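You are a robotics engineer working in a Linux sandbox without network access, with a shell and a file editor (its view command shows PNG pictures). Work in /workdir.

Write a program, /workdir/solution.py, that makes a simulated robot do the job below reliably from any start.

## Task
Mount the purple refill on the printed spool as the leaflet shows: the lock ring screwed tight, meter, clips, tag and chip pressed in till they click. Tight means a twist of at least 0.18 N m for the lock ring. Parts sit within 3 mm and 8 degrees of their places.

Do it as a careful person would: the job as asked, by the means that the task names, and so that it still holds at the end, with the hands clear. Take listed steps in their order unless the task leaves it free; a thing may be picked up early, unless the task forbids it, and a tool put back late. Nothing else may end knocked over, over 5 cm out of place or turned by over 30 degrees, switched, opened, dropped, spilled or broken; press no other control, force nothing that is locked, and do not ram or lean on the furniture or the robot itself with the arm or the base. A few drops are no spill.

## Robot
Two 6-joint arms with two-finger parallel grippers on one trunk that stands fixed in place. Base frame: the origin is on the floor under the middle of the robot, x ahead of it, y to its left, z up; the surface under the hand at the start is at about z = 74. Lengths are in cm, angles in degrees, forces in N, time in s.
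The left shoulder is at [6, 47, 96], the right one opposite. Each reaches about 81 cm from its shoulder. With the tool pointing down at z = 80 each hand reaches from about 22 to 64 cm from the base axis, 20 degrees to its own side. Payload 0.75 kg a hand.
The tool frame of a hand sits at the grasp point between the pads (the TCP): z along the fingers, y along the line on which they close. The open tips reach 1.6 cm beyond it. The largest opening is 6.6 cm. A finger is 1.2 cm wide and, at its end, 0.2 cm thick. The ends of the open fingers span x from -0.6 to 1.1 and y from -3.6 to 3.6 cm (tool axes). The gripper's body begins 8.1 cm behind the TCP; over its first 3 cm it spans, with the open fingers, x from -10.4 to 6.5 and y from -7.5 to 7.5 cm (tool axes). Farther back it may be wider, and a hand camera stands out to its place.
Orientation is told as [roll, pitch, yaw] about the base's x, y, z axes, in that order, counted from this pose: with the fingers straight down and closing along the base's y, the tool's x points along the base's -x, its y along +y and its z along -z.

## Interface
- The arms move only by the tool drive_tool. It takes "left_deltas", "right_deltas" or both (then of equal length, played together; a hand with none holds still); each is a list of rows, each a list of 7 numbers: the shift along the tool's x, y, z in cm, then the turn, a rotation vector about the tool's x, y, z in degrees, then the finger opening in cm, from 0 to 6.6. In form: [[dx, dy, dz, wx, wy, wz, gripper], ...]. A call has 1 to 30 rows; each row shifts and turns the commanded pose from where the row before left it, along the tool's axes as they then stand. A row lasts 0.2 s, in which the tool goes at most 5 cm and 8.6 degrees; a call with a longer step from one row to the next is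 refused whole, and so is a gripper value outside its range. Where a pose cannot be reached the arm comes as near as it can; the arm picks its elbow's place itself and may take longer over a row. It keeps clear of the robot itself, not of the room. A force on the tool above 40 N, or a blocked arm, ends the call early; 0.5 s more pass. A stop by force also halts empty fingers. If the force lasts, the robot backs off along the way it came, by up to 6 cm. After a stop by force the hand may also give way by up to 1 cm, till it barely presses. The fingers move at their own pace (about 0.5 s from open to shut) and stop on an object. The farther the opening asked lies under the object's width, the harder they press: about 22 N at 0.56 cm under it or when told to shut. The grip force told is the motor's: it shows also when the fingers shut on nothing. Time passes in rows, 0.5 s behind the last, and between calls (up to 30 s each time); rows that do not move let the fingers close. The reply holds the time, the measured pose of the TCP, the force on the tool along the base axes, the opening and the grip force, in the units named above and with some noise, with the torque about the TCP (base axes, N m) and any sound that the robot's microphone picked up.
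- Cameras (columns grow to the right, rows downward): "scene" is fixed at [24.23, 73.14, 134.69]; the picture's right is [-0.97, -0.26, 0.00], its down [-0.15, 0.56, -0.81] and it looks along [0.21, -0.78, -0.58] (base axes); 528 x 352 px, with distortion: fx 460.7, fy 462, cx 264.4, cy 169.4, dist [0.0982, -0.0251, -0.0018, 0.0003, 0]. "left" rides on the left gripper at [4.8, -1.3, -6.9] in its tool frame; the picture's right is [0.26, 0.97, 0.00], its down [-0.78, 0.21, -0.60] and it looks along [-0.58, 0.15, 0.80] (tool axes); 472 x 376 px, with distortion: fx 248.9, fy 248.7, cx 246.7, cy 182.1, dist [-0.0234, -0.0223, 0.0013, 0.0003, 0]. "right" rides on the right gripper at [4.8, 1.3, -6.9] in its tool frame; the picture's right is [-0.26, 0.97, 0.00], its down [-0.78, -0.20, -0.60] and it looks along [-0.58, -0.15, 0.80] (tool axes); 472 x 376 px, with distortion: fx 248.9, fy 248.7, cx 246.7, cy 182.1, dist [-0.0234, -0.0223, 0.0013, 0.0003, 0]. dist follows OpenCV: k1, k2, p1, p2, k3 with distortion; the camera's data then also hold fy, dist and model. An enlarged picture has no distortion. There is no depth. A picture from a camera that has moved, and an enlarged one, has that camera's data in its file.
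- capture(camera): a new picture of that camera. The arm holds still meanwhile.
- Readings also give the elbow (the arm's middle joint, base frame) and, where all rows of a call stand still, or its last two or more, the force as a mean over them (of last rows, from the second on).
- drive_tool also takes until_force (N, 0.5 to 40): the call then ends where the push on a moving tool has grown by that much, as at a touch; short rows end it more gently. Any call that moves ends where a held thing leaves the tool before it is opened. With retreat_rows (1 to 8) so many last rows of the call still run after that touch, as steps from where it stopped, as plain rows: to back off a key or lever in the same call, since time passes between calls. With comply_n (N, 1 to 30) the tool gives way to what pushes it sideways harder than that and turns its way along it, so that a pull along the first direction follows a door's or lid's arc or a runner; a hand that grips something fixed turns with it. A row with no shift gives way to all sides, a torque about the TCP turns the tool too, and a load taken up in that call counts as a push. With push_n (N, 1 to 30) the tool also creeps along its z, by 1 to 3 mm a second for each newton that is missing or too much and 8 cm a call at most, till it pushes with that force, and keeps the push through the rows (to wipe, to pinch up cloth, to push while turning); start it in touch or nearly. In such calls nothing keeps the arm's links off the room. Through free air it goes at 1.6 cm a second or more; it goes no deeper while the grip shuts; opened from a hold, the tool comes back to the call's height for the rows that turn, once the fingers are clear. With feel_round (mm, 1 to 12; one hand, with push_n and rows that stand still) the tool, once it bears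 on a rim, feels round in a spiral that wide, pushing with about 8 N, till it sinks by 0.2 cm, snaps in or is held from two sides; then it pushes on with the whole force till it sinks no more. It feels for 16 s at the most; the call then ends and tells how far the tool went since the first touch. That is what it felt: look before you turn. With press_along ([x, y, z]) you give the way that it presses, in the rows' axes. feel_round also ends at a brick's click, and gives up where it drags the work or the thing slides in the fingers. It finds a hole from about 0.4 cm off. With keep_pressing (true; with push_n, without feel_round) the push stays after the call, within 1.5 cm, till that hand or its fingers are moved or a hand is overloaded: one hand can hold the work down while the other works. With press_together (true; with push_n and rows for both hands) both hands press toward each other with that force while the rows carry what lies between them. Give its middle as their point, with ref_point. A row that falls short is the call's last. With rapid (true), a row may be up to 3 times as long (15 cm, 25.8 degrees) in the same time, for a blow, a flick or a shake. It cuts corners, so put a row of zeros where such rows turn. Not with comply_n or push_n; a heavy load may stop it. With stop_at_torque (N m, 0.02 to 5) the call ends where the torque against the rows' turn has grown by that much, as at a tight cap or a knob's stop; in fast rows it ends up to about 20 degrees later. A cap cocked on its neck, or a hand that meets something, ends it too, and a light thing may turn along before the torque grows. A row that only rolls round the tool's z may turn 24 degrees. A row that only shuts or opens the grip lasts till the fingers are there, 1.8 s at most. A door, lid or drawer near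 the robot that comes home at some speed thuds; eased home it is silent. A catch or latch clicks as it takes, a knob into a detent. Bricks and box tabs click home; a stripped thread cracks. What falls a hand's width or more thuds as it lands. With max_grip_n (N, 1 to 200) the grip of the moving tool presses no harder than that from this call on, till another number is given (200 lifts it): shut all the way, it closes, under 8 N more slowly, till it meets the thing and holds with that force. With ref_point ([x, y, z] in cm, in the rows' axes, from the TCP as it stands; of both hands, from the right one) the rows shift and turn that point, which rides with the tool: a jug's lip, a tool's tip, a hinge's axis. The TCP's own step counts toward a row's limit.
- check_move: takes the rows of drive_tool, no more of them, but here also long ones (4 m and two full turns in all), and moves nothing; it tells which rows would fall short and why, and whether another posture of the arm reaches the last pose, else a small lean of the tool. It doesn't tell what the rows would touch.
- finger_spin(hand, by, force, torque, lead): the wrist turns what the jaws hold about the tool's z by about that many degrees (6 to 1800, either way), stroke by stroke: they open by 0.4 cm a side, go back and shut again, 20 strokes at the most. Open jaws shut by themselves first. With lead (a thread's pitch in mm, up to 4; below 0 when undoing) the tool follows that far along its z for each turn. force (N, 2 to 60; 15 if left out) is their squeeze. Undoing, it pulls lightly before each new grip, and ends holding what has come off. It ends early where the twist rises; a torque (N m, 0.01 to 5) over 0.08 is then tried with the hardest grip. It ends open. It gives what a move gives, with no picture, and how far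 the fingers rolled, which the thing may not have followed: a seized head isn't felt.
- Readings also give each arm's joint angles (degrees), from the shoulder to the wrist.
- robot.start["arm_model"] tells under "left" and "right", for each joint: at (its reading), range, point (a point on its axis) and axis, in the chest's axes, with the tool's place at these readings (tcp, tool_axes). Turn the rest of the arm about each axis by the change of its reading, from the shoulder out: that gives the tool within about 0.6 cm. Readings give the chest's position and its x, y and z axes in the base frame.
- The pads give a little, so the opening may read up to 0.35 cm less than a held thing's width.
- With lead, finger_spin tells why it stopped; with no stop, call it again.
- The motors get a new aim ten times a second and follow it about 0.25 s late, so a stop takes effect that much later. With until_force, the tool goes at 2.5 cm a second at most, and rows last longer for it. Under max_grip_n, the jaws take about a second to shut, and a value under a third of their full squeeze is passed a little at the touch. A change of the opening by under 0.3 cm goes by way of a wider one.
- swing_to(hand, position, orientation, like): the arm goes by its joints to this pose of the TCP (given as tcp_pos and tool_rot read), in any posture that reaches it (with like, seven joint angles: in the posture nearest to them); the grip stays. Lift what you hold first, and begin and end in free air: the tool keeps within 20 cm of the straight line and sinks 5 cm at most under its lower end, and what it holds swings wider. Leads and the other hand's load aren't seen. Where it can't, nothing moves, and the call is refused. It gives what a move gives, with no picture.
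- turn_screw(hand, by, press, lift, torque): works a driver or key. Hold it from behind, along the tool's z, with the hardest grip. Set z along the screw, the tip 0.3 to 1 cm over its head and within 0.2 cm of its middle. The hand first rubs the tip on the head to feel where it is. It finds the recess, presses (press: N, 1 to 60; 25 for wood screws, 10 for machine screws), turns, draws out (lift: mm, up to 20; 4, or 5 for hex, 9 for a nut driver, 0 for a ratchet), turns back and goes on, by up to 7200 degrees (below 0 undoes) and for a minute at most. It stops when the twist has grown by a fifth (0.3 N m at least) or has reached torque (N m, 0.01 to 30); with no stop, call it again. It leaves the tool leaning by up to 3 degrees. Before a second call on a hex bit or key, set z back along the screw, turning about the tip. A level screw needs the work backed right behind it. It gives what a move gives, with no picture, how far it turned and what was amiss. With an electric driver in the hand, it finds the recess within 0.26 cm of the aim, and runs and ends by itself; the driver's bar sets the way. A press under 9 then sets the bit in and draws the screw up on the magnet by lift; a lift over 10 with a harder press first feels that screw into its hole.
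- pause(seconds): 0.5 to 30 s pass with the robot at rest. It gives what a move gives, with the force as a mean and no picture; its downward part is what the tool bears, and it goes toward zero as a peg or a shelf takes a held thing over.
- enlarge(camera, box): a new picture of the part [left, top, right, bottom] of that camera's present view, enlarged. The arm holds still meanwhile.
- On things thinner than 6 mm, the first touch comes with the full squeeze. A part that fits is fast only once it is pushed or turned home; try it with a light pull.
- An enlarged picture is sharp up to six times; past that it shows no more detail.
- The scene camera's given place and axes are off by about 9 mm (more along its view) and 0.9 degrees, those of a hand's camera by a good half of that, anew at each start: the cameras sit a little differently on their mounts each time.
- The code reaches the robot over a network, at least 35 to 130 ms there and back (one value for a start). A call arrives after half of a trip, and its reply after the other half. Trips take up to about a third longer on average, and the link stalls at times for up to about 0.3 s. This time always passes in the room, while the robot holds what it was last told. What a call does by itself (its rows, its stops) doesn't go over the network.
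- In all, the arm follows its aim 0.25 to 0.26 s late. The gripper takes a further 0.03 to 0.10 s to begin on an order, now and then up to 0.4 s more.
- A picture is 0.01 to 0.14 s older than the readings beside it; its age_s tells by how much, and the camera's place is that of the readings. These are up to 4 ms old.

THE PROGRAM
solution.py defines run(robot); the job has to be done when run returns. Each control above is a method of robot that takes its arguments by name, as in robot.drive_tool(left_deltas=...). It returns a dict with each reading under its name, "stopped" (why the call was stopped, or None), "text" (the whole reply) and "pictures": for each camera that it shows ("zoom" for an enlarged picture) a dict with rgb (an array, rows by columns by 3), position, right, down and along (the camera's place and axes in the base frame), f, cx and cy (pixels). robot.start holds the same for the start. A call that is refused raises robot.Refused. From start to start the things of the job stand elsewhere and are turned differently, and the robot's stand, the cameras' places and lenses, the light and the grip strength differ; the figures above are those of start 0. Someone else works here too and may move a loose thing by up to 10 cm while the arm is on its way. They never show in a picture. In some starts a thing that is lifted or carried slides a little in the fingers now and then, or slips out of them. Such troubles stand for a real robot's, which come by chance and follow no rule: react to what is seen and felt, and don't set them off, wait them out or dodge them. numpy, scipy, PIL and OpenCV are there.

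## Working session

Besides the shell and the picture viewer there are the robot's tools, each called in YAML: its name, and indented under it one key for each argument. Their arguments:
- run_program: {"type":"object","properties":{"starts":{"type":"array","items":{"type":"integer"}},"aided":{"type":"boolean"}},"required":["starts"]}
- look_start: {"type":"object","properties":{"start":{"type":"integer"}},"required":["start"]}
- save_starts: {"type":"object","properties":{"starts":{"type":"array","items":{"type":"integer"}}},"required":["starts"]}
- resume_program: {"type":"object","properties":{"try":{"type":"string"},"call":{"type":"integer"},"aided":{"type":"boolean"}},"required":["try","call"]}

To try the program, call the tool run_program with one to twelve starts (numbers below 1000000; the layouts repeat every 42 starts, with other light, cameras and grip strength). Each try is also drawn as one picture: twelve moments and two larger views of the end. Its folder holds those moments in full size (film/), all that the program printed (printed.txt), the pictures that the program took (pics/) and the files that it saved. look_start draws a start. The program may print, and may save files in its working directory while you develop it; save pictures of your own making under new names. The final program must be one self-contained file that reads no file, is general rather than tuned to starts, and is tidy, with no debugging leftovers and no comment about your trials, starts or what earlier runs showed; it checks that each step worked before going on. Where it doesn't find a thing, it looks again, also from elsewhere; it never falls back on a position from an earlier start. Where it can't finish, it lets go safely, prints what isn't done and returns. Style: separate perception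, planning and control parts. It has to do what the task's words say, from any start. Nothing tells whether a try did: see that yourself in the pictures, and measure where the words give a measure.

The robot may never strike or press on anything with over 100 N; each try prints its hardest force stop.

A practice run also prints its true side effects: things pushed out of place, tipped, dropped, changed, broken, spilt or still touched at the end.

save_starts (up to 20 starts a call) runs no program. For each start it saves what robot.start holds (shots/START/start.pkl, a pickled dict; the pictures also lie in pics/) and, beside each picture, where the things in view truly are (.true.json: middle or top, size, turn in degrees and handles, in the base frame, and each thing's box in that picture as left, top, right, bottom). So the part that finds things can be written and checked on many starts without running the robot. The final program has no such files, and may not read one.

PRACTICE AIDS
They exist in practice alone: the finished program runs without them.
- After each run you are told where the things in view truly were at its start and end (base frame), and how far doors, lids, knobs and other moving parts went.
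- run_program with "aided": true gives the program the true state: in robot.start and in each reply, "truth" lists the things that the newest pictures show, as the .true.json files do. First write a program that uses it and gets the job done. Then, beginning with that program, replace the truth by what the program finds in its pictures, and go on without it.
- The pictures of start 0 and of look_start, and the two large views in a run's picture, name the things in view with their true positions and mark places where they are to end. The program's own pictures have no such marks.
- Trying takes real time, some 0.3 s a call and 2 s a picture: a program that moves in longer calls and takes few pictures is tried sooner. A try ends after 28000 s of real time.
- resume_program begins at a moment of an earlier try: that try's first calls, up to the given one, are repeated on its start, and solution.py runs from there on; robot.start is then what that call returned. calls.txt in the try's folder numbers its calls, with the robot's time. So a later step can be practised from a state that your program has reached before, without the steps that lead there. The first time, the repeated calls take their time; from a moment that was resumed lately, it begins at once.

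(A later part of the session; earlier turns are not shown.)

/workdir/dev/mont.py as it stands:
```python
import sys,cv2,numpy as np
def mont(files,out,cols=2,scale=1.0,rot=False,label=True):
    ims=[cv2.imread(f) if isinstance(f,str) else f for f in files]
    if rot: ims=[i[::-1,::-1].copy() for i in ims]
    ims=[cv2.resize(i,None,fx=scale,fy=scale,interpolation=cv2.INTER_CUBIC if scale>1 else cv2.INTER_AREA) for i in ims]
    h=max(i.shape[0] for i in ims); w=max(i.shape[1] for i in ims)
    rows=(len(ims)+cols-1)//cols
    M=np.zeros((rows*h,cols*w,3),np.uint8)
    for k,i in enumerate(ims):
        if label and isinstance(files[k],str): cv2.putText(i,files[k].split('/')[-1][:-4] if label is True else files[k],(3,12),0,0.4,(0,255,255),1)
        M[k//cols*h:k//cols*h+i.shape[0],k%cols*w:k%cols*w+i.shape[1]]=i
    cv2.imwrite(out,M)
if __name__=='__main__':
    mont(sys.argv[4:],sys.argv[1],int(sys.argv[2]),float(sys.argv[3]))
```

```bash
cd /workdir && cat src/50_arm.py src/70_handling.py
```

```text
# ======================================================================
# Control: one arm with its hand and camera.
# ======================================================================

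def to_rows(path):
    """The steps along a path of tool poses, as the robot takes them."""
    return np.array([to_twist(inverse(a) @ b) for a, b in zip(path, path[1:])]) * np.r_[1, 1, 1, [180 / np.pi] * 3]


class Arm:
    """Drives the true tool pose, which is the read one with the calibration's corrections."""

    DEAD_BAND = np.radians([0.08, 0.67, 0.38, 0.16, 0.21, 0.08])
    NOTICEABLE = np.radians([0.04, 0.12, 0.2, 0.2, 0.15, 0.1])
    WOBBLE = np.outer(np.repeat([-1.7, 1.5, -1.35, 1.2, -1.05, 0.9, -0.7], 2), np.radians([0.08, 0.62, -0.38, 0.17, -0.25, 0.08]))

    def __init__(self, robot, hand):
        self.robot, self.hand = robot, hand
        self.chain = Chain(robot.start, hand)
        self.lens = robot.start["pictures"][hand]
        self.told_mount = inverse(self.chain.rest_tool) @ camera_pose(self.lens)
        self.correct(np.zeros(15))
        self.joints, self.aim, self.lag = self.chain.rest.copy(), self.chain.rest.copy(), np.zeros(6)
        self.grip, self.clicks = WIDE_OPEN, 0
        self.read(robot.start)

    def correct(self, corrections):
        """Take on joint offsets (6), a shift of the fingers (3) and a twist of the camera's mount (6)."""
        self.corrections = np.array(corrections)
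        self.offsets, self.finger_shift = corrections[:6], shift(*corrections[6:9])
        self.mount = self.told_mount @ from_twist(corrections[9:])

    def true_tool(self, joints):
        return self.chain.forward(joints + self.offsets) @ self.finger_shift

    def joints_for(self, tool):
        return self.chain.posture(tool @ inverse(self.finger_shift)) - self.offsets

    @property
    def tool(self):
        return self.true_tool(self.joints)

    def read(self, reply):
        roll, pitch, yaw = reply[f"{self.hand}_tool_rot"]
        told = upright(*reply[f"{self.hand}_tcp_pos"], yaw) @ turn("y", pitch) @ turn("x", roll) @ turn("y", 180)
        self.joints = self.chain.solve(told, np.radians(reply[f"{self.hand}_joint angles"])[Chain.JOINTS])
        self.opening = reply[f"{self.hand}_opening"]
        self.twist = reply[f"{self.hand}_torque"][2]
        self.squeeze = reply[f"{self.hand}_gripper_force"]

    def call(self, control, **arguments):
        """Use one of the robot's controls, and listen for a click."""
        reply = getattr(self.robot, control)(**arguments)
        self.clicks += "snap" in str(reply.get("heard"))
        return reply

    def deltas(self, rows):
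        return {f"{self.hand}_deltas": [[*map(float, row), float(self.grip)] for row in rows]}

    def drive(self, rows):
        """Play rows of six numbers with the present grip; returns why they were stopped, if they were."""
        for first in range(0, len(rows), 30):
            reply = self.call("drive_tool", **self.deltas(rows[first:first + 30]))
            self.read(reply)
            if reply["stopped"]:
                return reply["stopped"]
        return None

    def can_reach(self, tool):
        """Whether the robot finds that it can take this tool pose without meeting itself."""
        rows = self.rows(self.aim, self.joints_for(tool), 4.0)
        rows = to_rows(self.chain.path(self.aim, self.joints_for(tool), min(len(rows), 30)))
        return "fall short" not in self.call("check_move", **self.deltas(rows))["text"]

    def rows(self, first, last, pace):
        """Rows that lead the commanded pose from one joint aim to another."""
        steps = to_rows(self.chain.path(first, last, 8)).reshape(8, 2, 3)
        shifts, turns = np.linalg.norm(steps, axis=2).max(0) * 8
        return to_rows(self.chain.path(first, last, int(max(shifts / pace, turns / min(7.5, 2.5 * pace + 1))) + 1))

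    def between(self, start, end, count):
        return self.chain.path(self.joints_for(start), self.joints_for(end), count, start, end)

    def move(self, goal, pace=4.0):
        """One move toward the goal. It first takes up the slack that friction leaves in the joints."""
        change = self.joints_for(goal) - self.joints
        slack = np.clip(np.abs(change) / self.NOTICEABLE, 0, 1) * (np.sign(change) * self.DEAD_BAND - self.lag)
        return self.steer([(self.aim + slack, 4.0), (self.aim + slack + change, pace)])

    def settle(self, goal):
        """Move to a goal close by, with a dying wobble of the aim that shakes the joints free of their friction."""
        aim = self.aim - self.lag + self.joints_for(goal) - self.joints
        stopped = self.steer([(aim, 0.6), *((aim + swing, 4.0) for swing in self.WOBBLE), (aim, 4.0)])
        self.lag = self.lag * bool(stopped)
        return stopped

    def steer(self, legs):
        """Lead the command along these legs (joint aim, pace), keeping track of what friction holds back."""
        aims, paces = zip(*legs)
        before, rows = self.joints, list(map(self.rows, [self.aim, *aims], aims, paces))
        stopped = self.drive(np.concatenate(rows))
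        moved = self.joints - before
        lag = np.clip(self.lag + aims[-1] - self.aim - moved, -self.DEAD_BAND, self.DEAD_BAND)
        self.lag = np.where(np.abs(moved) > np.radians(0.15), np.sign(moved) * self.DEAD_BAND, lag)
        self.aim = self.joints + self.lag if stopped else aims[-1]
        return stopped

    def lean(self, force, rest, pace=0.3):
        """Press straight down with this force, by aiming past the resting aim as far as the joints give."""
        give = self.chain.give(self.joints, [0, 0, -force])
        return self.steer([(rest + give, pace)])

    def set_grip(self, opening):
        self.grip = opening
        self.drive([np.zeros(6)])

    def photograph(self, point=None, radius=None):
        """An enlarged picture of the ball of this radius around a point, or else of the whole view."""
        height, width = self.lens["rgb"].shape[:2]
        half = middle = np.array([width, height]) / 2
        if point is not None:
            x, y, depth = apply(inverse(self.tool @ self.mount), point)
            slant = 1 + (x * x + y * y) / depth ** 2
            half = half * np.clip(self.lens["f"] * radius * slant / depth / half[1], 1 / 6, 1)
            middle = np.array([x, y]) / depth * self.lens["f"] + [self.lens["cx"], self.lens["cy"]]
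            middle = np.clip(middle, half, np.array([width, height]) - half)
        box = [float(value) for value in np.r_[middle - half, middle + half]]
        return Picture(self.call("enlarge", camera=self.hand, box=box)["pictures"]["zoom"], self)

    def sight(self, rise=17):
        """The camera's frame on the hand, turned so that its z axis passes above the fingers."""
        return self.mount @ turn("x", rise)

    def viewpoint(self, point, distance, axes):
        """The tool pose with these axes that has the point in sight at this distance."""
        return pose(axes[:3, :3], point - axes[:3, :3] @ apply(self.sight(), [0, 0, distance]))

    def aimed(self, tool, point):
        """The tool pose turned on the spot, as little as needed, to have the point in sight."""
        for _ in range(6):
            sight = tool @ self.sight()
            way = point - sight[:3, 3]
            tool = displaced(tool, np.r_[0, 0, 0, np.cross(sight[:3, 2], way / np.linalg.norm(way))])
        return tool


# ======================================================================
# Control: taking, carrying and fitting one part, guided by the hand's camera.
# ======================================================================

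class Trouble(Exception):
    """Something did not go as planned."""


class Slip(Trouble):
    """A part fell out of the fingers."""


class Hand:
    """What one hand does with the parts."""

    TIGHT = 0.33
    # outward from the shoulder, and across
    NUDGES = ((0, 0, 0), (0, 0, 0), (-0.12, 0, 0), (0, 0.12, 0), (0, -0.12, 0), (0.12, 0, 0))

    def __init__(self, arm, layout):
        self.arm, self.layout = arm, layout
        self.held = self.grip = self.hold = self.taken_from = None

    # Moving

    def go(self, tool, pace=4.0):
        self.check(self.arm.move(tool, pace))
        if np.abs(difference(tool, self.arm.tool) * Chain.LEVER).max() > 2.5:
            raise Trouble("the hand did not get where it was sent")

    def check(self, stopped):
        """After a move: make sure that it ran to its end, and that the load is still in the fingers."""
        if self.held:
            if self.arm.squeeze < 5:
                self.arm.set_grip(0)
            if self.arm.opening < self.grip.width - 0.6:
                name, self.held = self.held.part.name, None
                raise Slip(f"the {name} slipped out of the fingers")
            self.held.place = self.arm.tool @ self.hold
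        if stopped:
            raise Trouble(stopped)

    def travel(self, goal):
        """Go to a tool pose, over the things on the table."""
        for tool in way(self.layout, self.arm, goal, self.held):
            if np.abs(difference(tool, self.arm.tool) * Chain.LEVER).max() > 0.7 or self.arm.grip > self.arm.opening + 1:
                self.go(tool, 3.0 if self.held else 4.0)

    def rise(self, height):
        self.go(drawn_in(self.arm, shift(z=height) @ self.arm.tool), 1.0)

    def park(self):
        side = np.sign(self.arm.chain.shoulder[1])
        parked = shift(28, 38 * side, self.layout.table + 26) @ tool_down(-20 * side)
        if np.linalg.norm(difference(parked, self.arm.tool)) > 3:
            self.travel(parked)

    def descend(self, goal, point, tolerance):
        """Come down to a tool pose, and bring a point of the tool to within this distance of its place."""
        arm = self.arm
        if arm.tool[2, 3] > goal[2, 3] + 0.9:
            self.go(shift(z=0.6) @ goal, 0.6)
        for _ in range(3):
            self.check(arm.settle(goal))
            if np.linalg.norm((apply(goal, point) - apply(arm.tool, point)) * [1, 1, 0.6]) < tolerance:
                break

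    # Looking

    def picture_of(self, thing, margin):
        picture = self.arm.photograph(thing.middle, thing.part.radius + margin)
        return picture.behind([other for other in self.layout.things if other is not thing])

    def locate(self, thing, reach, swing=15, least=0.5):
        """Correct a thing's place from a picture; it may be this far and this much turned from where it was."""
        picture = self.picture_of(thing, reach + 0.3)
        if lean_of(thing.place) < 3:
            fit = find_upright(picture, thing.part, thing.place, self.layout.table + thing.level, reach, swing)
        else:
            fit = find_free(picture, thing.part, thing.place, reach, swing)
        if fit.support < least:
            raise Trouble(f"the {thing.part.name} is not where it was")
        self.layout.move(thing, fit.place)

    def look_at(self, thing, heading):
        tool = choose_view(self.layout, self.arm, thing, heading)
        if tool is None:
            raise Trouble(f"there is no way to look at the {thing.part.name}")
        self.travel(tool)

    def inspect_spool(self, swing=15, side=0):
        face = self.layout.mounted(HUB, FLANGE)
        self.look_at(face, outward(self.arm, face.middle) + side)
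        self.locate(face, 2.0, swing)

    def follow(self, base):
        """Correct the place of the part that the held one goes on, from what shows of it."""
        face = self.layout.mounted(HUB, FLANGE)
        for thing in {face: None, base: None}:
            fit = refine(self.picture_of(thing, 0.6), thing.part, thing.place, doubt(thing.part, 0.15, 0.05, 0.2, 0.7))
            if fit.support > 0.35 and thing is face:
                self.layout.move(face, fit.place)
            elif fit.support > 0.35:
                thing.place = fit.place

    def check_hold(self):
        """Correct the held part's pose in the hand from a picture; it may have slid or swung in the fingers."""
        thing, arm = self.held, self.arm
        fit = find_held(arm.photograph(thing.middle, thing.part.radius + 1.0), thing.part, arm.tool, self.hold)
        if fit.support > 0.35:
            thing.place, self.hold = fit.place, inverse(arm.tool) @ fit.place

    def check_seat(self, thing, seat, within):
        """Make sure that a thing sits on its seat, a pose in the base frame; the lock ring may have any yaw."""
        picture = self.picture_of(thing, 1.5)
        if thing.part is RING:
            seat = upright(*seat[:3, 3], yaw_of(search(picture, RING, seat, 0.6, yaw_turns(RING, 15, 3))))
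        fit = refine(picture, thing.part, seat, doubt(thing.part, 0.2, 0.3, 2, 4))
        off = to_twist(inverse(seat) @ fit.place)
        if fit.support < 0.4 or np.abs(off[:3]).max() > within or np.degrees(np.abs(off[3:])).max() > 7:
            raise Trouble(f"the {thing.part.name} is not on its seat")
        return fit.place

    # Taking and letting go

    def grab(self, thing, grip, grasp):
        """Come down on a thing from just over it, and shut the fingers."""
        arm = self.arm
        arm.grip = opening_for(grip)
        self.travel(thing.place @ shift(z=thing.part.height - grip.height + 1.2) @ grasp)
        self.locate(thing, 0.7)
        self.descend(thing.place @ grasp, TIP, 0.17)
        arm.set_grip(0)
        if not -0.5 < arm.opening - grip.width < 0.35:
            arm.set_grip(opening_for(grip))
            raise Trouble(f"the fingers did not get hold of the {thing.part.name}")
        self.held, self.grip, self.hold, self.taken_from = thing, grip, inverse(arm.tool) @ thing.place, thing.place
        self.hold[1, 3] = inverse(grasp)[1, 3]
        thing.place, thing.handled = arm.tool @ self.hold, True

    def take(self, thing, transfer):
        tool = thing.place @ transfer.grasp
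        self.layout.shunned.append((self.arm, tool, 3))
        self.arm.grip = WIDE_OPEN
        self.look_at(thing, np.degrees(np.arctan2(-tool[0, 1], tool[1, 1])))
        self.locate(thing, 1.5)
        self.grab(thing, transfer.grip, transfer.grasp)
        self.check_hold()
        self.rise(2)
        self.check_hold()

    def release(self):
        """Open the fingers, and lift them clear of the part."""
        part, grip, self.held = self.held.part, self.grip, None
        self.arm.set_grip(min(grip.width + 1.0, WIDE_OPEN))
        self.rise(part.height - grip.height + 2)

    def put_down(self, place=None):
        """Set the held part down at this place; without one, at the nearest that is free or back where it lay."""
        thing = self.held
        if place is None:
            place = choose_rest(self.layout, self.arm, thing, self.taken_from)
        self.travel(shift(z=1.6) @ place @ inverse(self.hold))
        self.check_hold()
        self.descend(shift(z=-0.05) @ place @ inverse(self.hold), self.hold[:3, 3], 0.25)
        thing.place, thing.level = place, 0.0
        self.release()
        self.locate(thing, 1.0)

    # Fitting

    def off_seat(self, base, pose_on_base):
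        """How far the held part is beside its pose on the base, and how far over it."""
        x, y, height = (inverse(base.place @ pose_on_base) @ self.held.place)[:3, 3]
        return np.hypot(x, y), height

    def over(self, base, pose_on_base, height):
        """The tool pose that has the held part this high over its pose on the base."""
        return base.place @ shift(z=height) @ pose_on_base @ inverse(self.hold)

    def approach(self, base, pose_on_base, height):
        """Carry the held part to this height over its seat, and make sure that the spool is still there."""
        face = self.layout.mounted(HUB, FLANGE)
        if self.held.part is COIL:
            self.travel(choose_peek(self.layout, self.arm, self.over(base, pose_on_base, height), self.held, face))
            self.locate(face, 1.5)
        self.travel(self.over(base, pose_on_base, height))
        self.check_hold()
        if self.held.part is not COIL:
            self.locate(face, 0.8, 0, least=0.35)

    def align(self, base, pose_on_base, height):
        """Bring the held part to this height over its seat, and exactly in line with it."""
        self.check_hold()
        self.follow(base)
        self.descend(self.over(base, pose_on_base, height), self.hold[:3, 3], 0.11)

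    def lower(self, base, pose_on_base, end):
        """Lower the held part in short steps to this height, or until it is held up."""
        start = self.off_seat(base, pose_on_base)[1]
        for height in np.linspace(start, end, int(abs(start - end) / 1.1) + 2)[1:]:
            goal = self.over(base, pose_on_base, height)
            self.go(goal, 0.25)
            if self.off_seat(base, pose_on_base)[1] > height + 0.25:
                self.check(self.arm.settle(goal))
            if self.off_seat(base, pose_on_base)[1] > height + 0.35:
                break

    def has_entered(self, seat, base, pose_on_base, depth):
        beside, height = self.off_seat(base, pose_on_base)
        return beside < 0.3 and height < seat.entry - depth

    def slide_on(self, seat, base, pose_on_base):
        """Lower the held part onto or into the hub; returns whether it went down as far as it should."""
        self.lower(base, pose_on_base, seat.entry - 0.55)
        if not self.has_entered(seat, base, pose_on_base, 0.23):
            return False
        if seat.end < seat.entry - 1:
            self.lower(base, pose_on_base, seat.end)
        return self.off_seat(base, pose_on_base)[1] < seat.end + 0.45

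    def press_in(self, seat, base, pose_on_base):
        """Press the held part onto its seat harder and harder; returns whether it clicked."""
        arm, clicks = self.arm, self.arm.clicks
        self.lower(base, pose_on_base, 0)
        rest = arm.aim
        for force in (6, 11, 16, 22):
            if arm.clicks == clicks and (force < 12 or self.has_entered(seat, base, pose_on_base, 0.15)):
                self.check(arm.lean(force, rest))
        if arm.aim is not rest:
            self.check(arm.steer([(rest, 0.3)]))
        return arm.clicks > clicks

    def mount(self, seat, base, pose_on_base):
        """Put the held part on its seat and let go of it. If it catches on the rim, try again a hair to the side."""
        for nudge in self.NUDGES:
            self.approach(base, pose_on_base, seat.entry + 1.6)
            self.descend(self.over(base, pose_on_base, seat.entry + 0.7), self.hold[:3, 3], np.inf)
            aim = shift(*apply(turn("z", outward(self.arm, base.middle) - yaw_of(base.place)), nudge)) @ pose_on_base
            self.align(base, aim, seat.entry + 0.45)
            if (self.press_in if seat.clicks else self.slide_on)(seat, base, aim):
                return self.release()
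            self.go(self.over(base, pose_on_base, seat.entry + 1.6), 0.5)
        raise Trouble(f"the {seat.part.name} does not go on")

    # Screwing

    def turn_ring(self, ring):
        """Take the ring anew and screw it down as far as the wrist turns; returns whether it is tight."""
        arm, grip = self.arm, RING.grips[0]
        ring.place = upright(*ring.place[:3, 3], yaw_of(ring.place))
        heading = round(wrap(outward(arm, ring.middle) + 140 - yaw_of(ring.place)) / 30) * 30
        self.grab(ring, grip, grasp_pose(RING, grip, heading, 0) @ shift(x=TIP[0]))
        clockwise = -np.sign(arm.chain.axes[5, 2])
        rest, push, twists = arm.aim.copy(), 4, [0, 0]
        self.check(arm.lean(push, rest))
        while min(twists[-2:]) < self.TIGHT and rest[5] * clockwise < np.radians(135):
            rest[5] += clockwise * np.radians(15 if twists[-1] > 0.12 else 30)
            self.check(arm.lean(push, rest, 3.0))
            twists.append(arm.twist)
            if 0.12 < arm.twist < self.TIGHT + 0.03:
                push = min(push + 4, 24)
        rest[5] = arm.joints[5]
        self.check(arm.steer([(rest, 0.5)]))
        self.release()
        return min(twists[-2:]) >= self.TIGHT
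```

```bash
cd /workdir && cat src/80_job.py; cat dev/dev.py dev/all.py; cat dev/lib.py; cat dev/n.sh; cat dev/t3.py; cat dev/t9.py
```

```text
# ======================================================================
# Control: looking over the table, and calibrating the arms.
# ======================================================================

def require(things, *parts):
    for part in parts:
        if not any(thing.part is part and thing.sure for thing in things):
            raise Trouble(f"the {part.name} is nowhere to be seen")


class Scout:
    """Finds things with the cameras of both hands."""

    # x, y, height over the table, heading, tilt
    STATIONS = {"left": ((29, 10, 29, -10, -8), (42, 12, 28, -10, 12), (42, 36, 29, -10, 12), (28, 36, 30, -10, -8)),
                "right": ((29, -12, 29, 10, -8), (42, -12, 28, 10, 12))}
    DETOURS = (np.eye(4), shift(2, 6, -3) @ turn("z", 35), shift(2, -6, -3) @ turn("z", -35))
    # distance from the shoulder, swing round it, height over the table, heading
    POSTURES = ((40, 0, 30, 0), (50, -12, 18, 50), (54, 0, 16, 100), (50, 12, 18, -50), (40, 16, 20, -30),
                (30, 0, 28, 0), (40, -16, 20, 30), (46, 0, 22, -90))

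    def __init__(self, hands, layout):
        self.hands, self.layout = hands, layout
        self.calibrated = False

    def overviews(self, detour):
        """Go from station to station, giving the hand and its picture at each."""
        for hand in self.hands:
            self.clear_for(hand)
            for x, y, height, heading, tilt in self.STATIONS[hand.arm.hand]:
                hand.arm.grip = WIDE_OPEN
                station = shift(x, y, self.layout.table + height) @ detour @ tool_down(heading, tilt)
                hand.travel(drawn_in(hand.arm, station))
                yield hand, hand.arm.photograph()

    def clear_for(self, hand):
        for other in self.hands:
            if other is not hand:
                other.park()

    def survey(self, things, wanted):
        """Look over the table for those things that are in doubt; again and from elsewhere while a wanted part hides."""
        ground, with_ground = False, self.calibrated and not len(self.layout.spots)
        for faint, detour in product((False, True), self.DETOURS):
            if not Counter(wanted) - Counter(thing.part for thing in things if thing.sure):
                return
            for hand, picture in self.overviews(detour):
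                ground = ground | ground_in(picture, self.layout.table)
                for thing in things:
                    if not thing.sure:
                        self.identify(hand, picture, thing, faint)
                if all(thing.sure for thing in things) and not with_ground:
                    return
            if with_ground:
                self.layout.set_ground(*ground)

    def identify(self, hand, overview, thing, faint):
        """Look closely wherever the overview shows the thing's mark, until it is found."""
        part, foot = thing.part, self.layout.table + thing.level
        known = [other for other in self.layout.things if other.sure]
        for spot in spots_of(overview.behind(known), part.mark, foot, faint)[:3]:
            picture = hand.arm.photograph(spot, part.radius + 1.5).behind(known)
            guess = upright(*spot[:2], foot, 0 if thing.place is None else yaw_of(thing.place))
            fit = self.recognise(picture, part, guess, thing.handled and thing.level == 0)
            if fit.support > (0.6 if thing.level == 0 else 0.5) and fit.coverage > 0.55:
                if part not in LOOK_ALIKE or self.recognise(picture, LOOK_ALIKE[part], guess, False).support < fit.support:
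                    return self.layout.move(thing, fit.place)

    def recognise(self, picture, part, guess, may_lean):
        foot = guess[2, 3]
        if self.calibrated:
            fit = find_upright(picture, part, guess, foot, 1.0, 180)
        else:
            fit = find_free(picture, part, guess, 1.0, 180)
        if may_lean and fit.support < 0.6:
            return find_leaning(picture, part, guess)
        return replace(fit, place=stood_up(picture, part, fit.place, foot))

    def calibrate(self):
        """Calibrate both arms by sighting the two plates from many postures."""
        plates = [thing for thing in self.layout.spool + self.layout.loose if thing.part in (HUB, FLANGE)]
        self.survey(plates, [HUB, FLANGE])
        require(plates, HUB, FLANGE)
        calibration = Calibration([hand.arm for hand in self.hands])
        for hand in self.hands:
            self.clear_for(hand)
            for count, tool in enumerate(self.postures(hand.arm, plates)):
                hand.arm.grip = 3.0 if count % 2 else WIDE_OPEN
                hand.travel(tool)
                if count < 4:
                    self.sight_fingers(calibration, hand.arm)
                for plate in plates:
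                    self.sight_plate(calibration, hand, plate, 3 if count else 5)
                calibration.solve()
                self.layout.table = calibration.table
                for plate in calibration.landmarks:
                    plate.place = calibration.place_of(plate)
            if not calibration.is_sound(hand.arm):
                raise Trouble(f"the sightings of the {hand.arm.hand} camera do not agree")
        self.calibrated = True
        self.layout.doubt_all()

    def postures(self, arm, plates):
        middle = min((plate.place[:3, 3] for plate in plates), key=lambda p: np.linalg.norm(p - arm.chain.shoulder))
        ahead = outward(arm, middle)
        for distance, swing, height, heading in self.POSTURES:
            x, y, _ = arm.chain.shoulder + apply(turn("z", ahead + swing), [distance, 0, 0])
            tool = arm.aimed(shift(max(x, 26), y, self.layout.table + height) @ tool_down(ahead + heading), middle)
            if np.isfinite(strain(arm, tool[None]) + self.layout.crowding(arm, shift(z=-4) @ tool[None], WIDE_OPEN)):
                yield tool

    def sight_fingers(self, calibration, arm):
        mount, support = fit_mount(arm, arm.photograph(apply(arm.tool, TIP), arm.opening / 2 + 1))
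        if support > 0.75:
            calibration.add_mount(arm, mount)
            calibration.solve()

    def sight_plate(self, calibration, hand, plate, reach):
        if view_of(self.layout, hand.arm, hand.arm.tool, plate) > 0.55:
            picture = hand.picture_of(plate, reach)
            fit = find_free(picture, plate.part, plate.place, reach, 15)
            if fit.support > 0.65 and fit.coverage > 0.55:
                calibration.add_sighting(picture, plate, fit.place)


# ======================================================================
# Control: the job, step by step.
# ======================================================================

class Job:
    ATTEMPTS = 6

    def __init__(self, robot):
        self.robot, self.layout = robot, Layout()
        self.arms = [Arm(robot, hand) for hand in HANDS]
        self.hands = {arm: Hand(arm, self.layout) for arm in self.arms}
        self.scout = Scout(list(self.hands.values()), self.layout)

    def steps(self):
        yield "the calibration", self.scout.calibrate, ()
        yield "the hub", self.stand_hub, ()
        for seat in SEATS:
            yield f"the {seat.part.name}", self.mount, (seat,)
            if seat.part is RING:
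                yield "screwing the lock ring tight", self.tighten, ()

    def run(self):
        steps = list(self.steps())
        while steps and self.succeeds(*steps[0]):
            print(f"Done: {steps.pop(0)[0]}.")
        self.succeeds("clearing the hands", self.clear_hands, ())
        print("Not done: " + ", ".join(name for name, _, _ in steps) + "." if steps else "The refill is mounted.")

    def succeeds(self, name, step, arguments):
        """Try a step until it works; after any trouble the hands are freed and everything is looked for anew."""
        for _ in range(self.ATTEMPTS):
            try:
                self.free_hands()
                step(*arguments)
                return True
            except (Trouble, self.robot.Refused) as trouble:
                print(f"Trouble with {name}: {trouble}.")
                self.layout.doubt_all()
        return False

    def free_hands(self):
        """Set down what a hand still holds."""
        for hand in self.hands.values():
            if hand.held in self.layout.spool[1:]:
                hand.release()
            elif hand.held:
                hand.put_down()

    def clear_hands(self):
        for arm, hand in self.hands.items():
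            arm.grip = WIDE_OPEN
            hand.park()

    def survey(self, *parts):
        """Make sure of where the spool is, and look for these loose parts if they are in doubt."""
        layout, top = self.layout, self.layout.mounted(HUB, COIL, FLANGE)
        was_sure = top.sure
        self.scout.survey([top, *sorted(layout.loose, key=lambda thing: -thing.part.radius)], [top.part, *parts])
        require([top], top.part)
        if not was_sure and top is not layout.hub:
            self.spool_hand().inspect_spool(180)

    def hand_for(self, arm):
        self.scout.clear_for(self.hands[arm])
        return self.hands[arm]

    def spool_hand(self):
        return self.hand_for(min(self.arms, key=lambda arm: np.linalg.norm(self.layout.hub.middle - arm.chain.shoulder)))

    def feasible(self, thing, plan):
        """The best transfer that `plan` makes with a planner, and that the robot can carry out."""
        for _ in range(12):
            transfer = plan(Planner(self.layout, self.arms, thing))
            if transfer is None:
                break
            arm = self.hand_for(transfer.arm).arm
            tools = [place @ transfer.grasp for place in (thing.place, transfer.goal)]
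            barred = [(arm, tool, np.inf) for tool in tools if not arm.can_reach(tool)]
            if not barred:
                return transfer
            self.layout.shunned += barred
        raise Trouble(f"there is no way to take the {thing.part.name}")

    def shift_thing(self, thing, transfer):
        hand = self.hands[transfer.arm]
        hand.take(thing, transfer)
        hand.put_down(transfer.goal)

    def hand_over(self, thing, goals, rise, steepest):
        """Pass a thing on until a hand can bring it to one of the goals; returns that last transfer."""
        for _ in range(3):
            transfer = self.feasible(thing, lambda planner: planner.plan(goals, rise, steepest))
            if transfer.final:
                return transfer
            self.shift_thing(thing, transfer)
        raise Trouble(f"no hand can bring the {thing.part.name} to its place")

    def stand_hub(self):
        """Stand the hub where a hand can work on it from straight above."""
        layout, hub = self.layout, self.layout.hub
        self.survey(*(thing.part for thing in layout.loose))
        layout.site = site = choose_site(layout, self.arms)
        if np.hypot(*(hub.place[:2, 3] - site)) < 0.1:
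            return
        worker = min(self.arms, key=lambda arm: np.hypot(*(site - arm.chain.shoulder[:2])))
        for thing in layout.in_the_way(site):
            onward = {arm: 0 if arm is worker else 3 for arm in self.arms}
            self.shift_thing(thing, self.feasible(thing, lambda planner: planner.relay(onward)[0]))
        goals = [upright(*site, layout.table, yaw) for yaw in range(0, 360, 30)]
        self.shift_thing(hub, self.hand_over(hub, goals, 4, 55))

    def mount(self, seat):
        layout, base = self.layout, self.layout.mounted(seat.base)
        self.survey(seat.part)
        require(layout.loose, seat.part)
        layout.site = layout.hub.place[:2, 3]
        goals = [base.place @ pose_on_base for pose_on_base in seat.poses()]
        found = [thing for thing in layout.loose if thing.part is seat.part and thing.sure]
        thing = min(found, key=lambda thing: gap(thing.place, goals[0]))
        transfer = self.hand_over(thing, [shift(z=seat.end) @ goal for goal in goals], seat.entry - seat.end + 3, 26)
        hand, pose_on_base = self.hands[transfer.arm], inverse(base.place) @ shift(z=-seat.end) @ transfer.goal
        hand.take(thing, transfer)
        try:
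            hand.mount(seat, base, pose_on_base)
        except Slip:
            if seat.clicks or gap(hand.arm.tool, base.place) > PLATE_RADIUS:
                raise
        self.confirm(hand, thing, seat, base, pose_on_base)

    def confirm(self, hand, thing, seat, base, pose_on_base):
        """Count a part to the spool if it has clicked or is seen on its seat, from one side or another."""
        layout = self.layout
        if thing.part is RING:
            pose_on_base = shift(z=0.85) @ pose_on_base
        thing.place, thing.level = base.place @ pose_on_base, base.level + pose_on_base[2, 3]
        layout.loose.remove(thing)
        layout.spool.append(thing)
        for side in (0, 70, -70):
            with suppress(Trouble):
                hand.inspect_spool(side=side)
                place = hand.check_seat(thing, base.place @ pose_on_base, 0.5 if thing.part is RING else 0.3)
                if thing.part is not FLANGE:
                    thing.place = place
                return
        if not seat.clicks:
            layout.spool.remove(thing)
            layout.loose.append(thing)
            thing.level = 0.0
            raise Trouble(f"the {thing.part.name} is not on its seat")

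    def tighten(self):
        self.survey()
        ring, flange = self.layout.mounted(RING), self.layout.mounted(FLANGE)
        hand = self.spool_hand()
        for _ in range(8):
            tight = hand.turn_ring(ring)
            height = max((inverse(flange.place) @ ring.place)[2, 3], RING_DOWN)
            hand.inspect_spool(180)
            ring.place = hand.check_seat(ring, flange.place @ shift(z=height), 0.5)
            ring.level = ring.place[2, 3] - self.layout.table
            if tight and (inverse(flange.place) @ ring.place)[2, 3] < RING_DOWN + 0.4:
                return
        raise Trouble("the lock ring does not get tight")


def run(robot):
    Job(robot).run()


# ---------------------------------------------------------------- dev helpers
import pickle, time, sys, traceback, os, functools
np.set_printoptions(precision=2, suppress=True, linewidth=190)
NAMES = {'hub':'spool hub', 'coil':'refill coil', 'flange':'spool flange', 'pod':'desiccant pod', 'lock ring':'lock ring',
         'meter':'humidity meter', 'clip':'filament clip', 'tag':'material tag', 'chip':'colour chip'}
PARTS = {NAMES[p.name]: p for p in (HUB, COIL, FLANGE, RING, POD, METER, CLIP, TAG, CHIP)}
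ROBOT = None; NOTES = None; JOB = None; BASE = 0
def note(*a):
    if NOTES: print(f'#{ROBOT.n()}', *a, file=NOTES)
class Log:
    def __init__(s, robot):
        s.r = robot; s.start = robot.start; s.Refused = robot.Refused; s.log = [('start', {}, robot.start)]; s.last = robot.start; s.seen = robot.start.get('truth', []); s.t = 0
    def __getattr__(s, name):
        def call(**k):
            r = getattr(s.r, name)(**k); c = dict(r); s.t = r.get('time_s', s.t)
            if 'time_s' in r: s.last = r
            if r.get('pictures'):
                c['pictures'] = {a: dict(p, rgb=cv2.imencode('.jpg', p['rgb'], [cv2.IMWRITE_JPEG_QUALITY, 30])[1]) for a, p in r['pictures'].items()}
                s.seen = r.get('truth', [])
                if JOB: c['corrections'] = [a.corrections for a in JOB.arms]
            s.log.append((name, k, c))
            extra = [l for l in r.get('text', '').split('\n') if l and (not l.startswith(('time_s', 'left_', 'right_', 'chest', 'taken', 'truth')) and 'times; it has' not in l and 'joints allow' not in l or 'out of reach' in l)]
            if name == 'drive_tool' and JOB:
                for h in JOB.hands.values():
                    if h.held and r[h.arm.hand + '_gripper_force'] < 12: note('   slack', r[h.arm.hand + '_gripper_force'], r[h.arm.hand + '_opening'])
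            if extra and not (name == 'check_move' and 'short' not in r['text']): note('   !!', name, str(extra)[:330])
            return r
        return call
    def save(s): pickle.dump(s.log, open('log.pkl', 'wb'))
    def n(s): return len(s.log) - 1 + BASE
def fmt(T):
    U = T if T[2, 2] > 0 else T @ turn('y', 180)
    return '(%.2f %.2f %.2f y%.1f l%.1f)' % (*T[:3, 3], yaw_of(U), lean_of(U))
def err(a, b):
    d = difference(a, b); return np.r_[d[:3], np.degrees(d[3:])]
def overlay(p, model, X, sc=1.2):
    im = cv2.resize(p.rgb.astype(np.uint8)[..., ::-1].copy(), None, fx=sc, fy=sc, interpolation=cv2.INTER_CUBIC)
    if model:
      for j, (c, _, px, _) in enumerate(edges_in_view(p, model, inverse(p.camera) @ X)):
        for u in px: cv2.circle(im, tuple(int(v) for v in ((u + .5) * sc - .5) * 16), 14, [(0, 0, 255), (0, 255, 255), (255, 255, 0), (255, 0, 255)][j % 4], -1, cv2.LINE_AA, 4)
    return im
def truth_layout(T):
    L = Layout(); todo = L.spool + L.loose
    for t in T:
        if t['name'] in PARTS:
            th = [x for x in todo if x.part is PARTS[t['name']] and x.place is None][0]; th.place = upright(*t['centre'][:2], 74, t['yaw'] + 15 * (t['name'] == 'lock ring'))
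    px, py = ([t['centre'][:2] for t in T if t['name'] == 'blue pulley'] + [(45, 45)])[0]
    L.set_ground((GRID[..., 0] > px - 18) & (GRID[..., 0] < px + 21) & (GRID[..., 1] > py - 60) & (GRID[..., 1] < py - 2), GRID[..., 0] < px + 24); return L
def dump(obj, name):
    class P(pickle.Pickler):
        def persistent_id(s, o):
            if isinstance(o, Part): return ('part', o.name)
            if isinstance(o, Grip): return ('grip', [(p.name, p.grips.index(o)) for p in PARTS.values() if o in p.grips][0])
            if isinstance(o, Seat): return ('seat', SEATS.index(o))
            if isinstance(o, Log): return ('robot',)
            if type(o).__name__ in ('Arm', 'Hand', 'Layout', 'Thing', 'Chain', 'Calibration', 'Job', 'Scout'):
                k = id(o)
                if k not in s.ids: s.ids[k] = o; s.todo.append(o)
                return ('obj', type(o).__name__, k)
    with open(name, 'wb') as f:
        p = P(f); p.ids = {}; p.todo = []; p.dump(obj)
        while p.todo:
            o = p.todo.pop(); p.dump((id(o), o.__dict__))
def undump(name, robot):
    objs = {}
    class U(pickle.Unpickler):
        def persistent_load(s, k):
            if k[0] == 'part': return PARTS[NAMES[k[1]]]
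            if k[0] == 'grip': return PARTS[NAMES[k[1][0]]].grips[k[1][1]]
            if k[0] == 'seat': return SEATS[k[1]]
            if k[0] == 'robot': return robot
            if k[2] not in objs: objs[k[2]] = object.__new__(globals()[k[1]])
            return objs[k[2]]
    with open(name, 'rb') as f:
        u = U(f); obj = u.load()
        try:
            while 1:
                k, d = u.load(); objs[k].__dict__.update(d)
        except EOFError: pass
    return obj
def vs_truth(part, X):
    T = [t for t in ROBOT.seen if t['name'] == NAMES.get(part.name)]
    if not T: return ''
    c = apply(X, [0, 0, part.height / 2]); t = min(T, key=lambda t: np.hypot(*(c[:2] - t['centre'][:2])))
    dy = wrap(yaw_of(X) - t['yaw'] - 15 * (part is RING), part.symmetry) if part.symmetry else 0
    return 'T[%.2f %.2f %.2f y%.0f tilt%s]' % (*(c[:2] - t['centre'][:2]), X[2, 3] - t['foot_top_z'][0], dy, t['tilt'])
def install():
    g = globals(); rf = refine
    def refine_(picture, shape, guess, spread, *a):
        f = rf(picture, shape, guess, spread, *a); fr = sys._getframe(1)
        if fr.f_code.co_name == 'find_held': return f
        while fr.f_code.co_name in ('find_upright', 'find_free', 'recognise', 'w'): fr = fr.f_back
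        who = fr.f_code.co_name
        note(' ', who, shape.name, 's%.2f c%.2f' % (f.support, f.coverage), fmt(f.place), err(f.place, guess) if who in ('check_hold', 'follow', 'check_seat') else '', vs_truth(shape, f.place))
        cv2.imwrite(f'o/{ROBOT.n():04d}_{who}_{shape.name.split()[-1]}.jpg', overlay(picture, shape, f.place), [cv2.IMWRITE_JPEG_QUALITY, 85]); return f
    g['refine'] = refine_
    fh = find_held
    def find_held_(picture, part, tool, hold):
        f = fh(picture, part, tool, hold)
        note('  check_hold', part.name, 's%.2f c%.2f' % (f.support, f.coverage), fmt(f.place), err(f.place, tool @ hold), vs_truth(part, f.place), 'open %.2f' % picture.opening)
        cv2.imwrite(f'o/{ROBOT.n():04d}_check_hold_{part.name.split()[-1]}.jpg', overlay(picture, part, f.place), [cv2.IMWRITE_JPEG_QUALITY, 85]); return f
    g['find_held'] = find_held_
    def hook(cls, name, before=None, after=None):
        fn = getattr(cls, name)
        @functools.wraps(fn)
        def w(s, *a, **k):
            if before: note(name, before(s, *a, **k))
            r = fn(s, *a, **k)
            if after: note(' ', name, after(s, r, *a, **k))
            return r
        setattr(cls, name, w)
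    F = lambda h: np.array(ROBOT.last[h.arm.hand + '_ft_force'])
    hook(Hand, 'take', lambda s, th, tr: f'{th.part.name} {s.arm.hand} final={tr.final} w={tr.grip.width} from {fmt(th.place @ tr.grasp)} to {fmt(tr.goal @ tr.grasp)} t={ROBOT.t:.0f}')
    hook(Hand, 'descend', None, lambda s, r, goal, pt, *a: apply(s.arm.tool, pt) - apply(goal, pt))
    hook(Hand, 'grab', None, lambda s, r, th, grip, gr: 'opening %.2f/%.2f' % (s.arm.opening, grip.width))
    hook(Hand, 'lower', None, lambda s, r, base, p, h: f'{h:.2f} -> {s.off_seat(base, p)[1]:.2f} {err(s.held.place, base.place @ p)[[0, 1, 3, 4, 5]]} F{F(s)}')
    hook(Hand, 'slide_on', None, lambda s, r, *a: r); hook(Hand, 'press_in', None, lambda s, r, *a: r)
    hook(Hand, 'put_down', lambda s, p=None: fmt(p) if p is not None else 'rest')
    hook(Hand, 'turn_ring', None, lambda s, r, ring: r)
    hook(Arm, 'lean', None, lambda s, r, f, *a: f"{f} J6 {np.degrees(s.joints[5]):.0f} Tz {s.twist:.2f} z {s.tool[2, 3]:.2f} F{np.array(ROBOT.last[s.hand + '_ft_force'])}")
    hook(Scout, 'calibrate', None, lambda s, r: ' '.join(str(np.degrees(h.arm.corrections[:6])) for h in s.hands))
    hook(Scout, 'survey', lambda s, *a, **k: '')
    hook(Calibration, 'is_sound', None, lambda s, r, arm: [round(float(np.abs(s.error_of(x)).max()), 1) for x in s.sightings if x[0] is arm])
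    sc = Job.succeeds
    def succeeds(s, name, step, arguments):
        dump(s, f'st_{ROBOT.n()}.pkl'); note('STEP', name, 't=%.0f' % ROBOT.t); return sc(s, name, step, arguments)
    Job.succeeds = succeeds
    def print_(*a):
        note('PRINT', *a)
        if not str(a[0]).startswith('Done'): sys.stdout.write(f'#{ROBOT.n()} ' + ' '.join(map(str, a))[:200] + '\n')
    g['print'] = lambda *a, **k: __import__('builtins').print(*a, **k) if k else print_(*a)
def dev_run(robot, body):
    global ROBOT, NOTES
    ROBOT = robot = Log(robot); NOTES = open('notes.txt', 'w', buffering=1); os.makedirs('o', exist_ok=True); install()
    try: body(robot)
    except Exception:
        traceback.print_exc(file=NOTES); sys.stdout.write(traceback.format_exc()[-400:])
    finally:
        robot.save(); sys.stdout.write('t=%.0f calls=%d\n' % (robot.t, robot.n()))
def whole(robot):
    global JOB
    JOB = Job(robot); JOB.run()
def resumed(path, skip):
    """continue the job from a state file, skipping so many steps"""
    def body(robot):
        global JOB, BASE
        BASE = int(path.split('_')[-1][:-4]); JOB = undump('/workdir/runs/' + path, robot)
        st = Job.steps; Job.steps = lambda s: list(st(s))[skip:]; JOB.run()
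    return body
def run(robot): dev_run(robot, whole)
import glob,sys
exec(''.join(open(f).read() for f in sorted(glob.glob('/workdir/src/*.py')))+open('/workdir/dev/dev.py').read())
from mont import mont
def load(run): return pickle.load(open(f'/workdir/runs/{run}/log.pkl','rb'))
class Fake:
    def __init__(s,start): s.start=start
def replay(run,only=None):
    """yields (index, name, args, reply, arms, picture or None)"""
    L=load(run); rb=Fake(L[0][2]); arms={h:Arm(rb,h) for h in HANDS}; last=L[0][2]
    pngs=sorted(glob.glob(f'/workdir/runs/{run}/pics/*_zoom.png'),key=lambda f:int(os.path.basename(f).split('_')[0])); zooms=[i for i,e in enumerate(L) if e[0]=='enlarge']
    assert len(pngs)==len(zooms),(len(pngs),len(zooms))
    for i,(n,k,r) in enumerate(L):
        p=None
        if 'left_tcp_pos' in r: last=r
        if only is not None and i not in only: continue
        for a in arms.values(): a.read(last)
        if 'corrections' in r:
            for a,c in zip(arms.values(),r['corrections']): a.correct(c)
        if n=='enlarge':
            d=dict(r['pictures']['zoom'])
            f=pngs[zooms.index(i)]
            d['rgb']=cv2.imread(f)[...,::-1] if os.path.exists(f) else cv2.imdecode(d['rgb'],1)
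            import copy; p=Picture(d,copy.copy(arms.get(k['camera'])))
        yield i,n,k,r,arms,p
#!/bin/bash
# n.sh run from to [grep -v pattern]
awk -v a=$2 -v b=$3 '{n=substr($1,2)+0} n>=a && n<=b' /workdir/runs/$1/notes.txt | grep -vE "${4:-^$}" | sed 's/  */ /g; s/\[ /[/g' | cut -c1-${W:-150}
from lib import *
import re, collections
D=collections.defaultdict(list); Fa=collections.defaultdict(list)
for f in sorted(glob.glob('/workdir/runs/029*/notes.txt')):
    run=f.split('/')[-2]
    for l in open(f):
        m=re.match(r'#(\d+) +identify (\w+) (?:ring )?s(\S+) c(\S+) .*T\[(\S+) (\S+) (\S+) y(\S+)',l)
        if m and float(m[4])>.55:
            (D if np.hypot(float(m[5]),float(m[6]))<(1.0 if int(m[1])>45 else 3) and abs(float(m[8]))<12 else Fa)[m[2]].append((float(m[3]),run[9:],m[1],m[8]))
for k in D: print(k,len(D[k]),'true',' '.join('%.2f(%s#%s)'%x[:3] for x in sorted(D[k])[:5]),'| false',' '.join('%.2f(%s#%s y%s)'%x for x in sorted(Fa[k])[-4:]))
from lib import *
import re,collections
D=collections.defaultdict(list)
for f in sorted(glob.glob('/workdir/runs/029*/notes.txt')):
    run=f.split('/')[-2]; txt=open(f).read(); items={}; last={}; held=None
    for l in txt.split('\n'):
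        m=re.match(r'#(\d+) +(\w+) (\w+) (?:ring )?s(\S+) c(\S+) \((\S+) (\S+) (\S+) y(\S+) .*T\[(\S+) (\S+) (\S+) y(\S+)',l)
        if re.search('slide_on True|press_in True|put_down|STEP',l): held=None
        if not m: continue
        X=upright(*map(float,m.group(6,7,8,9))); last[m[3]]=X
        if m[2]=='check_hold': held=m[3]
        if m[3]=='hub' and m[2]!='check_hold' and (float(m[4])>.5 or m[2] in('follow','locate')) and held!='hub':
            pre=txt[:txt.index(l)+700]; th=[]
            if held: th.append(Thing(PARTS[NAMES[held if held!='lock' else 'lock ring']],last[held]))
            if 'Done: the coil' in pre and held!='coil': th.append(Thing(COIL,X@shift(z=.35)))
            if 'Done: the flange' in pre and held!='flange': th.append(Thing(FLANGE,last['flange']))
            items[int(m[1])]=(m[2],X,float(m[4]),th,np.array(m.group(10,11,12,13),float))
    for i,n,k,r,arms,p in replay(run,set(items)):
        who,X,s,th,T=items[i]; p.behind(th)
        f=refine(p,HUB,X,doubt(HUB,.15,.05,.2,.7) if who=='follow' else doubt(HUB,.5,.2,.5,5 if len(th)<2 else .5) if who!='sight_plate' else doubt(HUB,1,1,5,5))
        D[who,'+'.join(t.part.name for t in th)].append([s,f.support,gap(f.place,X),abs(f.place[2,3]-X[2,3]),abs(T[3]),abs(T[3]+wrap(yaw_of(f.place)-yaw_of(X)))])
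for k,v in D.items():
    v=np.array(v); print(k,len(v),'old',np.percentile(v[:,0],[0,10,50]),'new',np.percentile(v[:,1],[0,10,50]),'shift',np.percentile(v[:,2],[50,100]),'dz',np.percentile(v[:,3],[50,100]),'yaw',np.percentile(v[:,4:],90,0))
```

```bash
cd /workdir && ls runs | tail -15; grep -h "check_seat pod" runs/029*/notes.txt | cut -c1-150; python dev/mont.py /tmp/m.png 3 0.9 $(ls runs/029*/o/*check_seat_pod.jpg | head -6)
```

```text
027_start6
028_start12
028_start2
029_start11
029_start12
029_start14
029_start16
029_start17
029_start18
029_start19
029_start2
029_start20
029_start4
029_start6
029_start8
#392   check_seat pod s0.50 c0.45 (45.79 21.44 74.31 y9.5 l0.3) [ 0.03  0.02 -0.05 -0.14  0.27  0.  ] T[0.41 0.25 -0.09 y0 tilt0]
#404   check_seat pod s0.59 c0.37 (38.79 3.80 74.42 y-63.9 l0.1) [ 0.03  0.02 -0.12 -0.14 -0.06  0.  ] T[0.28 -0.29 0.02 y0 tilt0]
#406   check_seat pod s0.59 c0.44 (37.35 15.44 74.37 y-17.7 l0.3) [ 0.    0.   -0.09 -0.29 -0.08  0.  ] T[0.35 0.16 -0.03 y0 tilt0]
#439   check_seat pod s0.47 c0.37 (51.66 18.70 74.38 y-64.1 l0.2) [-0.01  0.01 -0.04 -0.16 -0.06  0.  ] T[-0.05 0.01 -0.02 y0 tilt0]
#473   check_seat pod s0.44 c0.20 (34.94 -3.43 74.37 y-17.5 l0.7) [ 0.03 -0.06 -0.05  0.64  0.24  0.  ] T[-0.45 0.04 -0.03 y0 tilt0]
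#438   check_seat pod s0.59 c0.41 (37.07 15.72 74.29 y20.7 l0.3) [-0.01  0.03 -0.19 -0.34 -0.27  0.  ] T[-0.04 -0.17 -0.11 y0 tilt0]
#364   check_seat pod s0.83 c0.28 (36.19 5.56 74.41 y22.3 l0.7) [-0.03  0.04 -0.01 -0.49 -0.35 -0.  ] T[0.07 -0.11 0.01 y0 tilt0]
#481   check_seat pod s0.52 c0.26 (48.21 23.24 74.29 y18.9 l1.4) [ 0.09 -0.05 -0.16  0.53  1.12 -0.  ] T[0.08 0.41 -0.11 y0 tilt0]
#403   check_seat pod s0.65 c0.33 (51.56 19.64 74.30 y-29.5 l0.5) [ 0.03 -0.04  0.    0.5   0.16 -0.  ] T[-0.13 -0.38 -0.10 y0 tilt0]
#405   check_seat pod s0.68 c0.41 (42.49 18.13 74.32 y38.0 l0.4) [-0.05 -0.01 -0.07  0.05 -0.45  0.  ] T[-0.62 0.33 -0.08 y0 tilt0]
#472   check_seat pod s0.63 c0.44 (37.09 5.22 74.15 y43.3 l0.6) [ 0.04 -0.01 -0.14  0.36  0.29 -0.  ] T[-0.19 0.10 -0.25 y0 tilt0]
```

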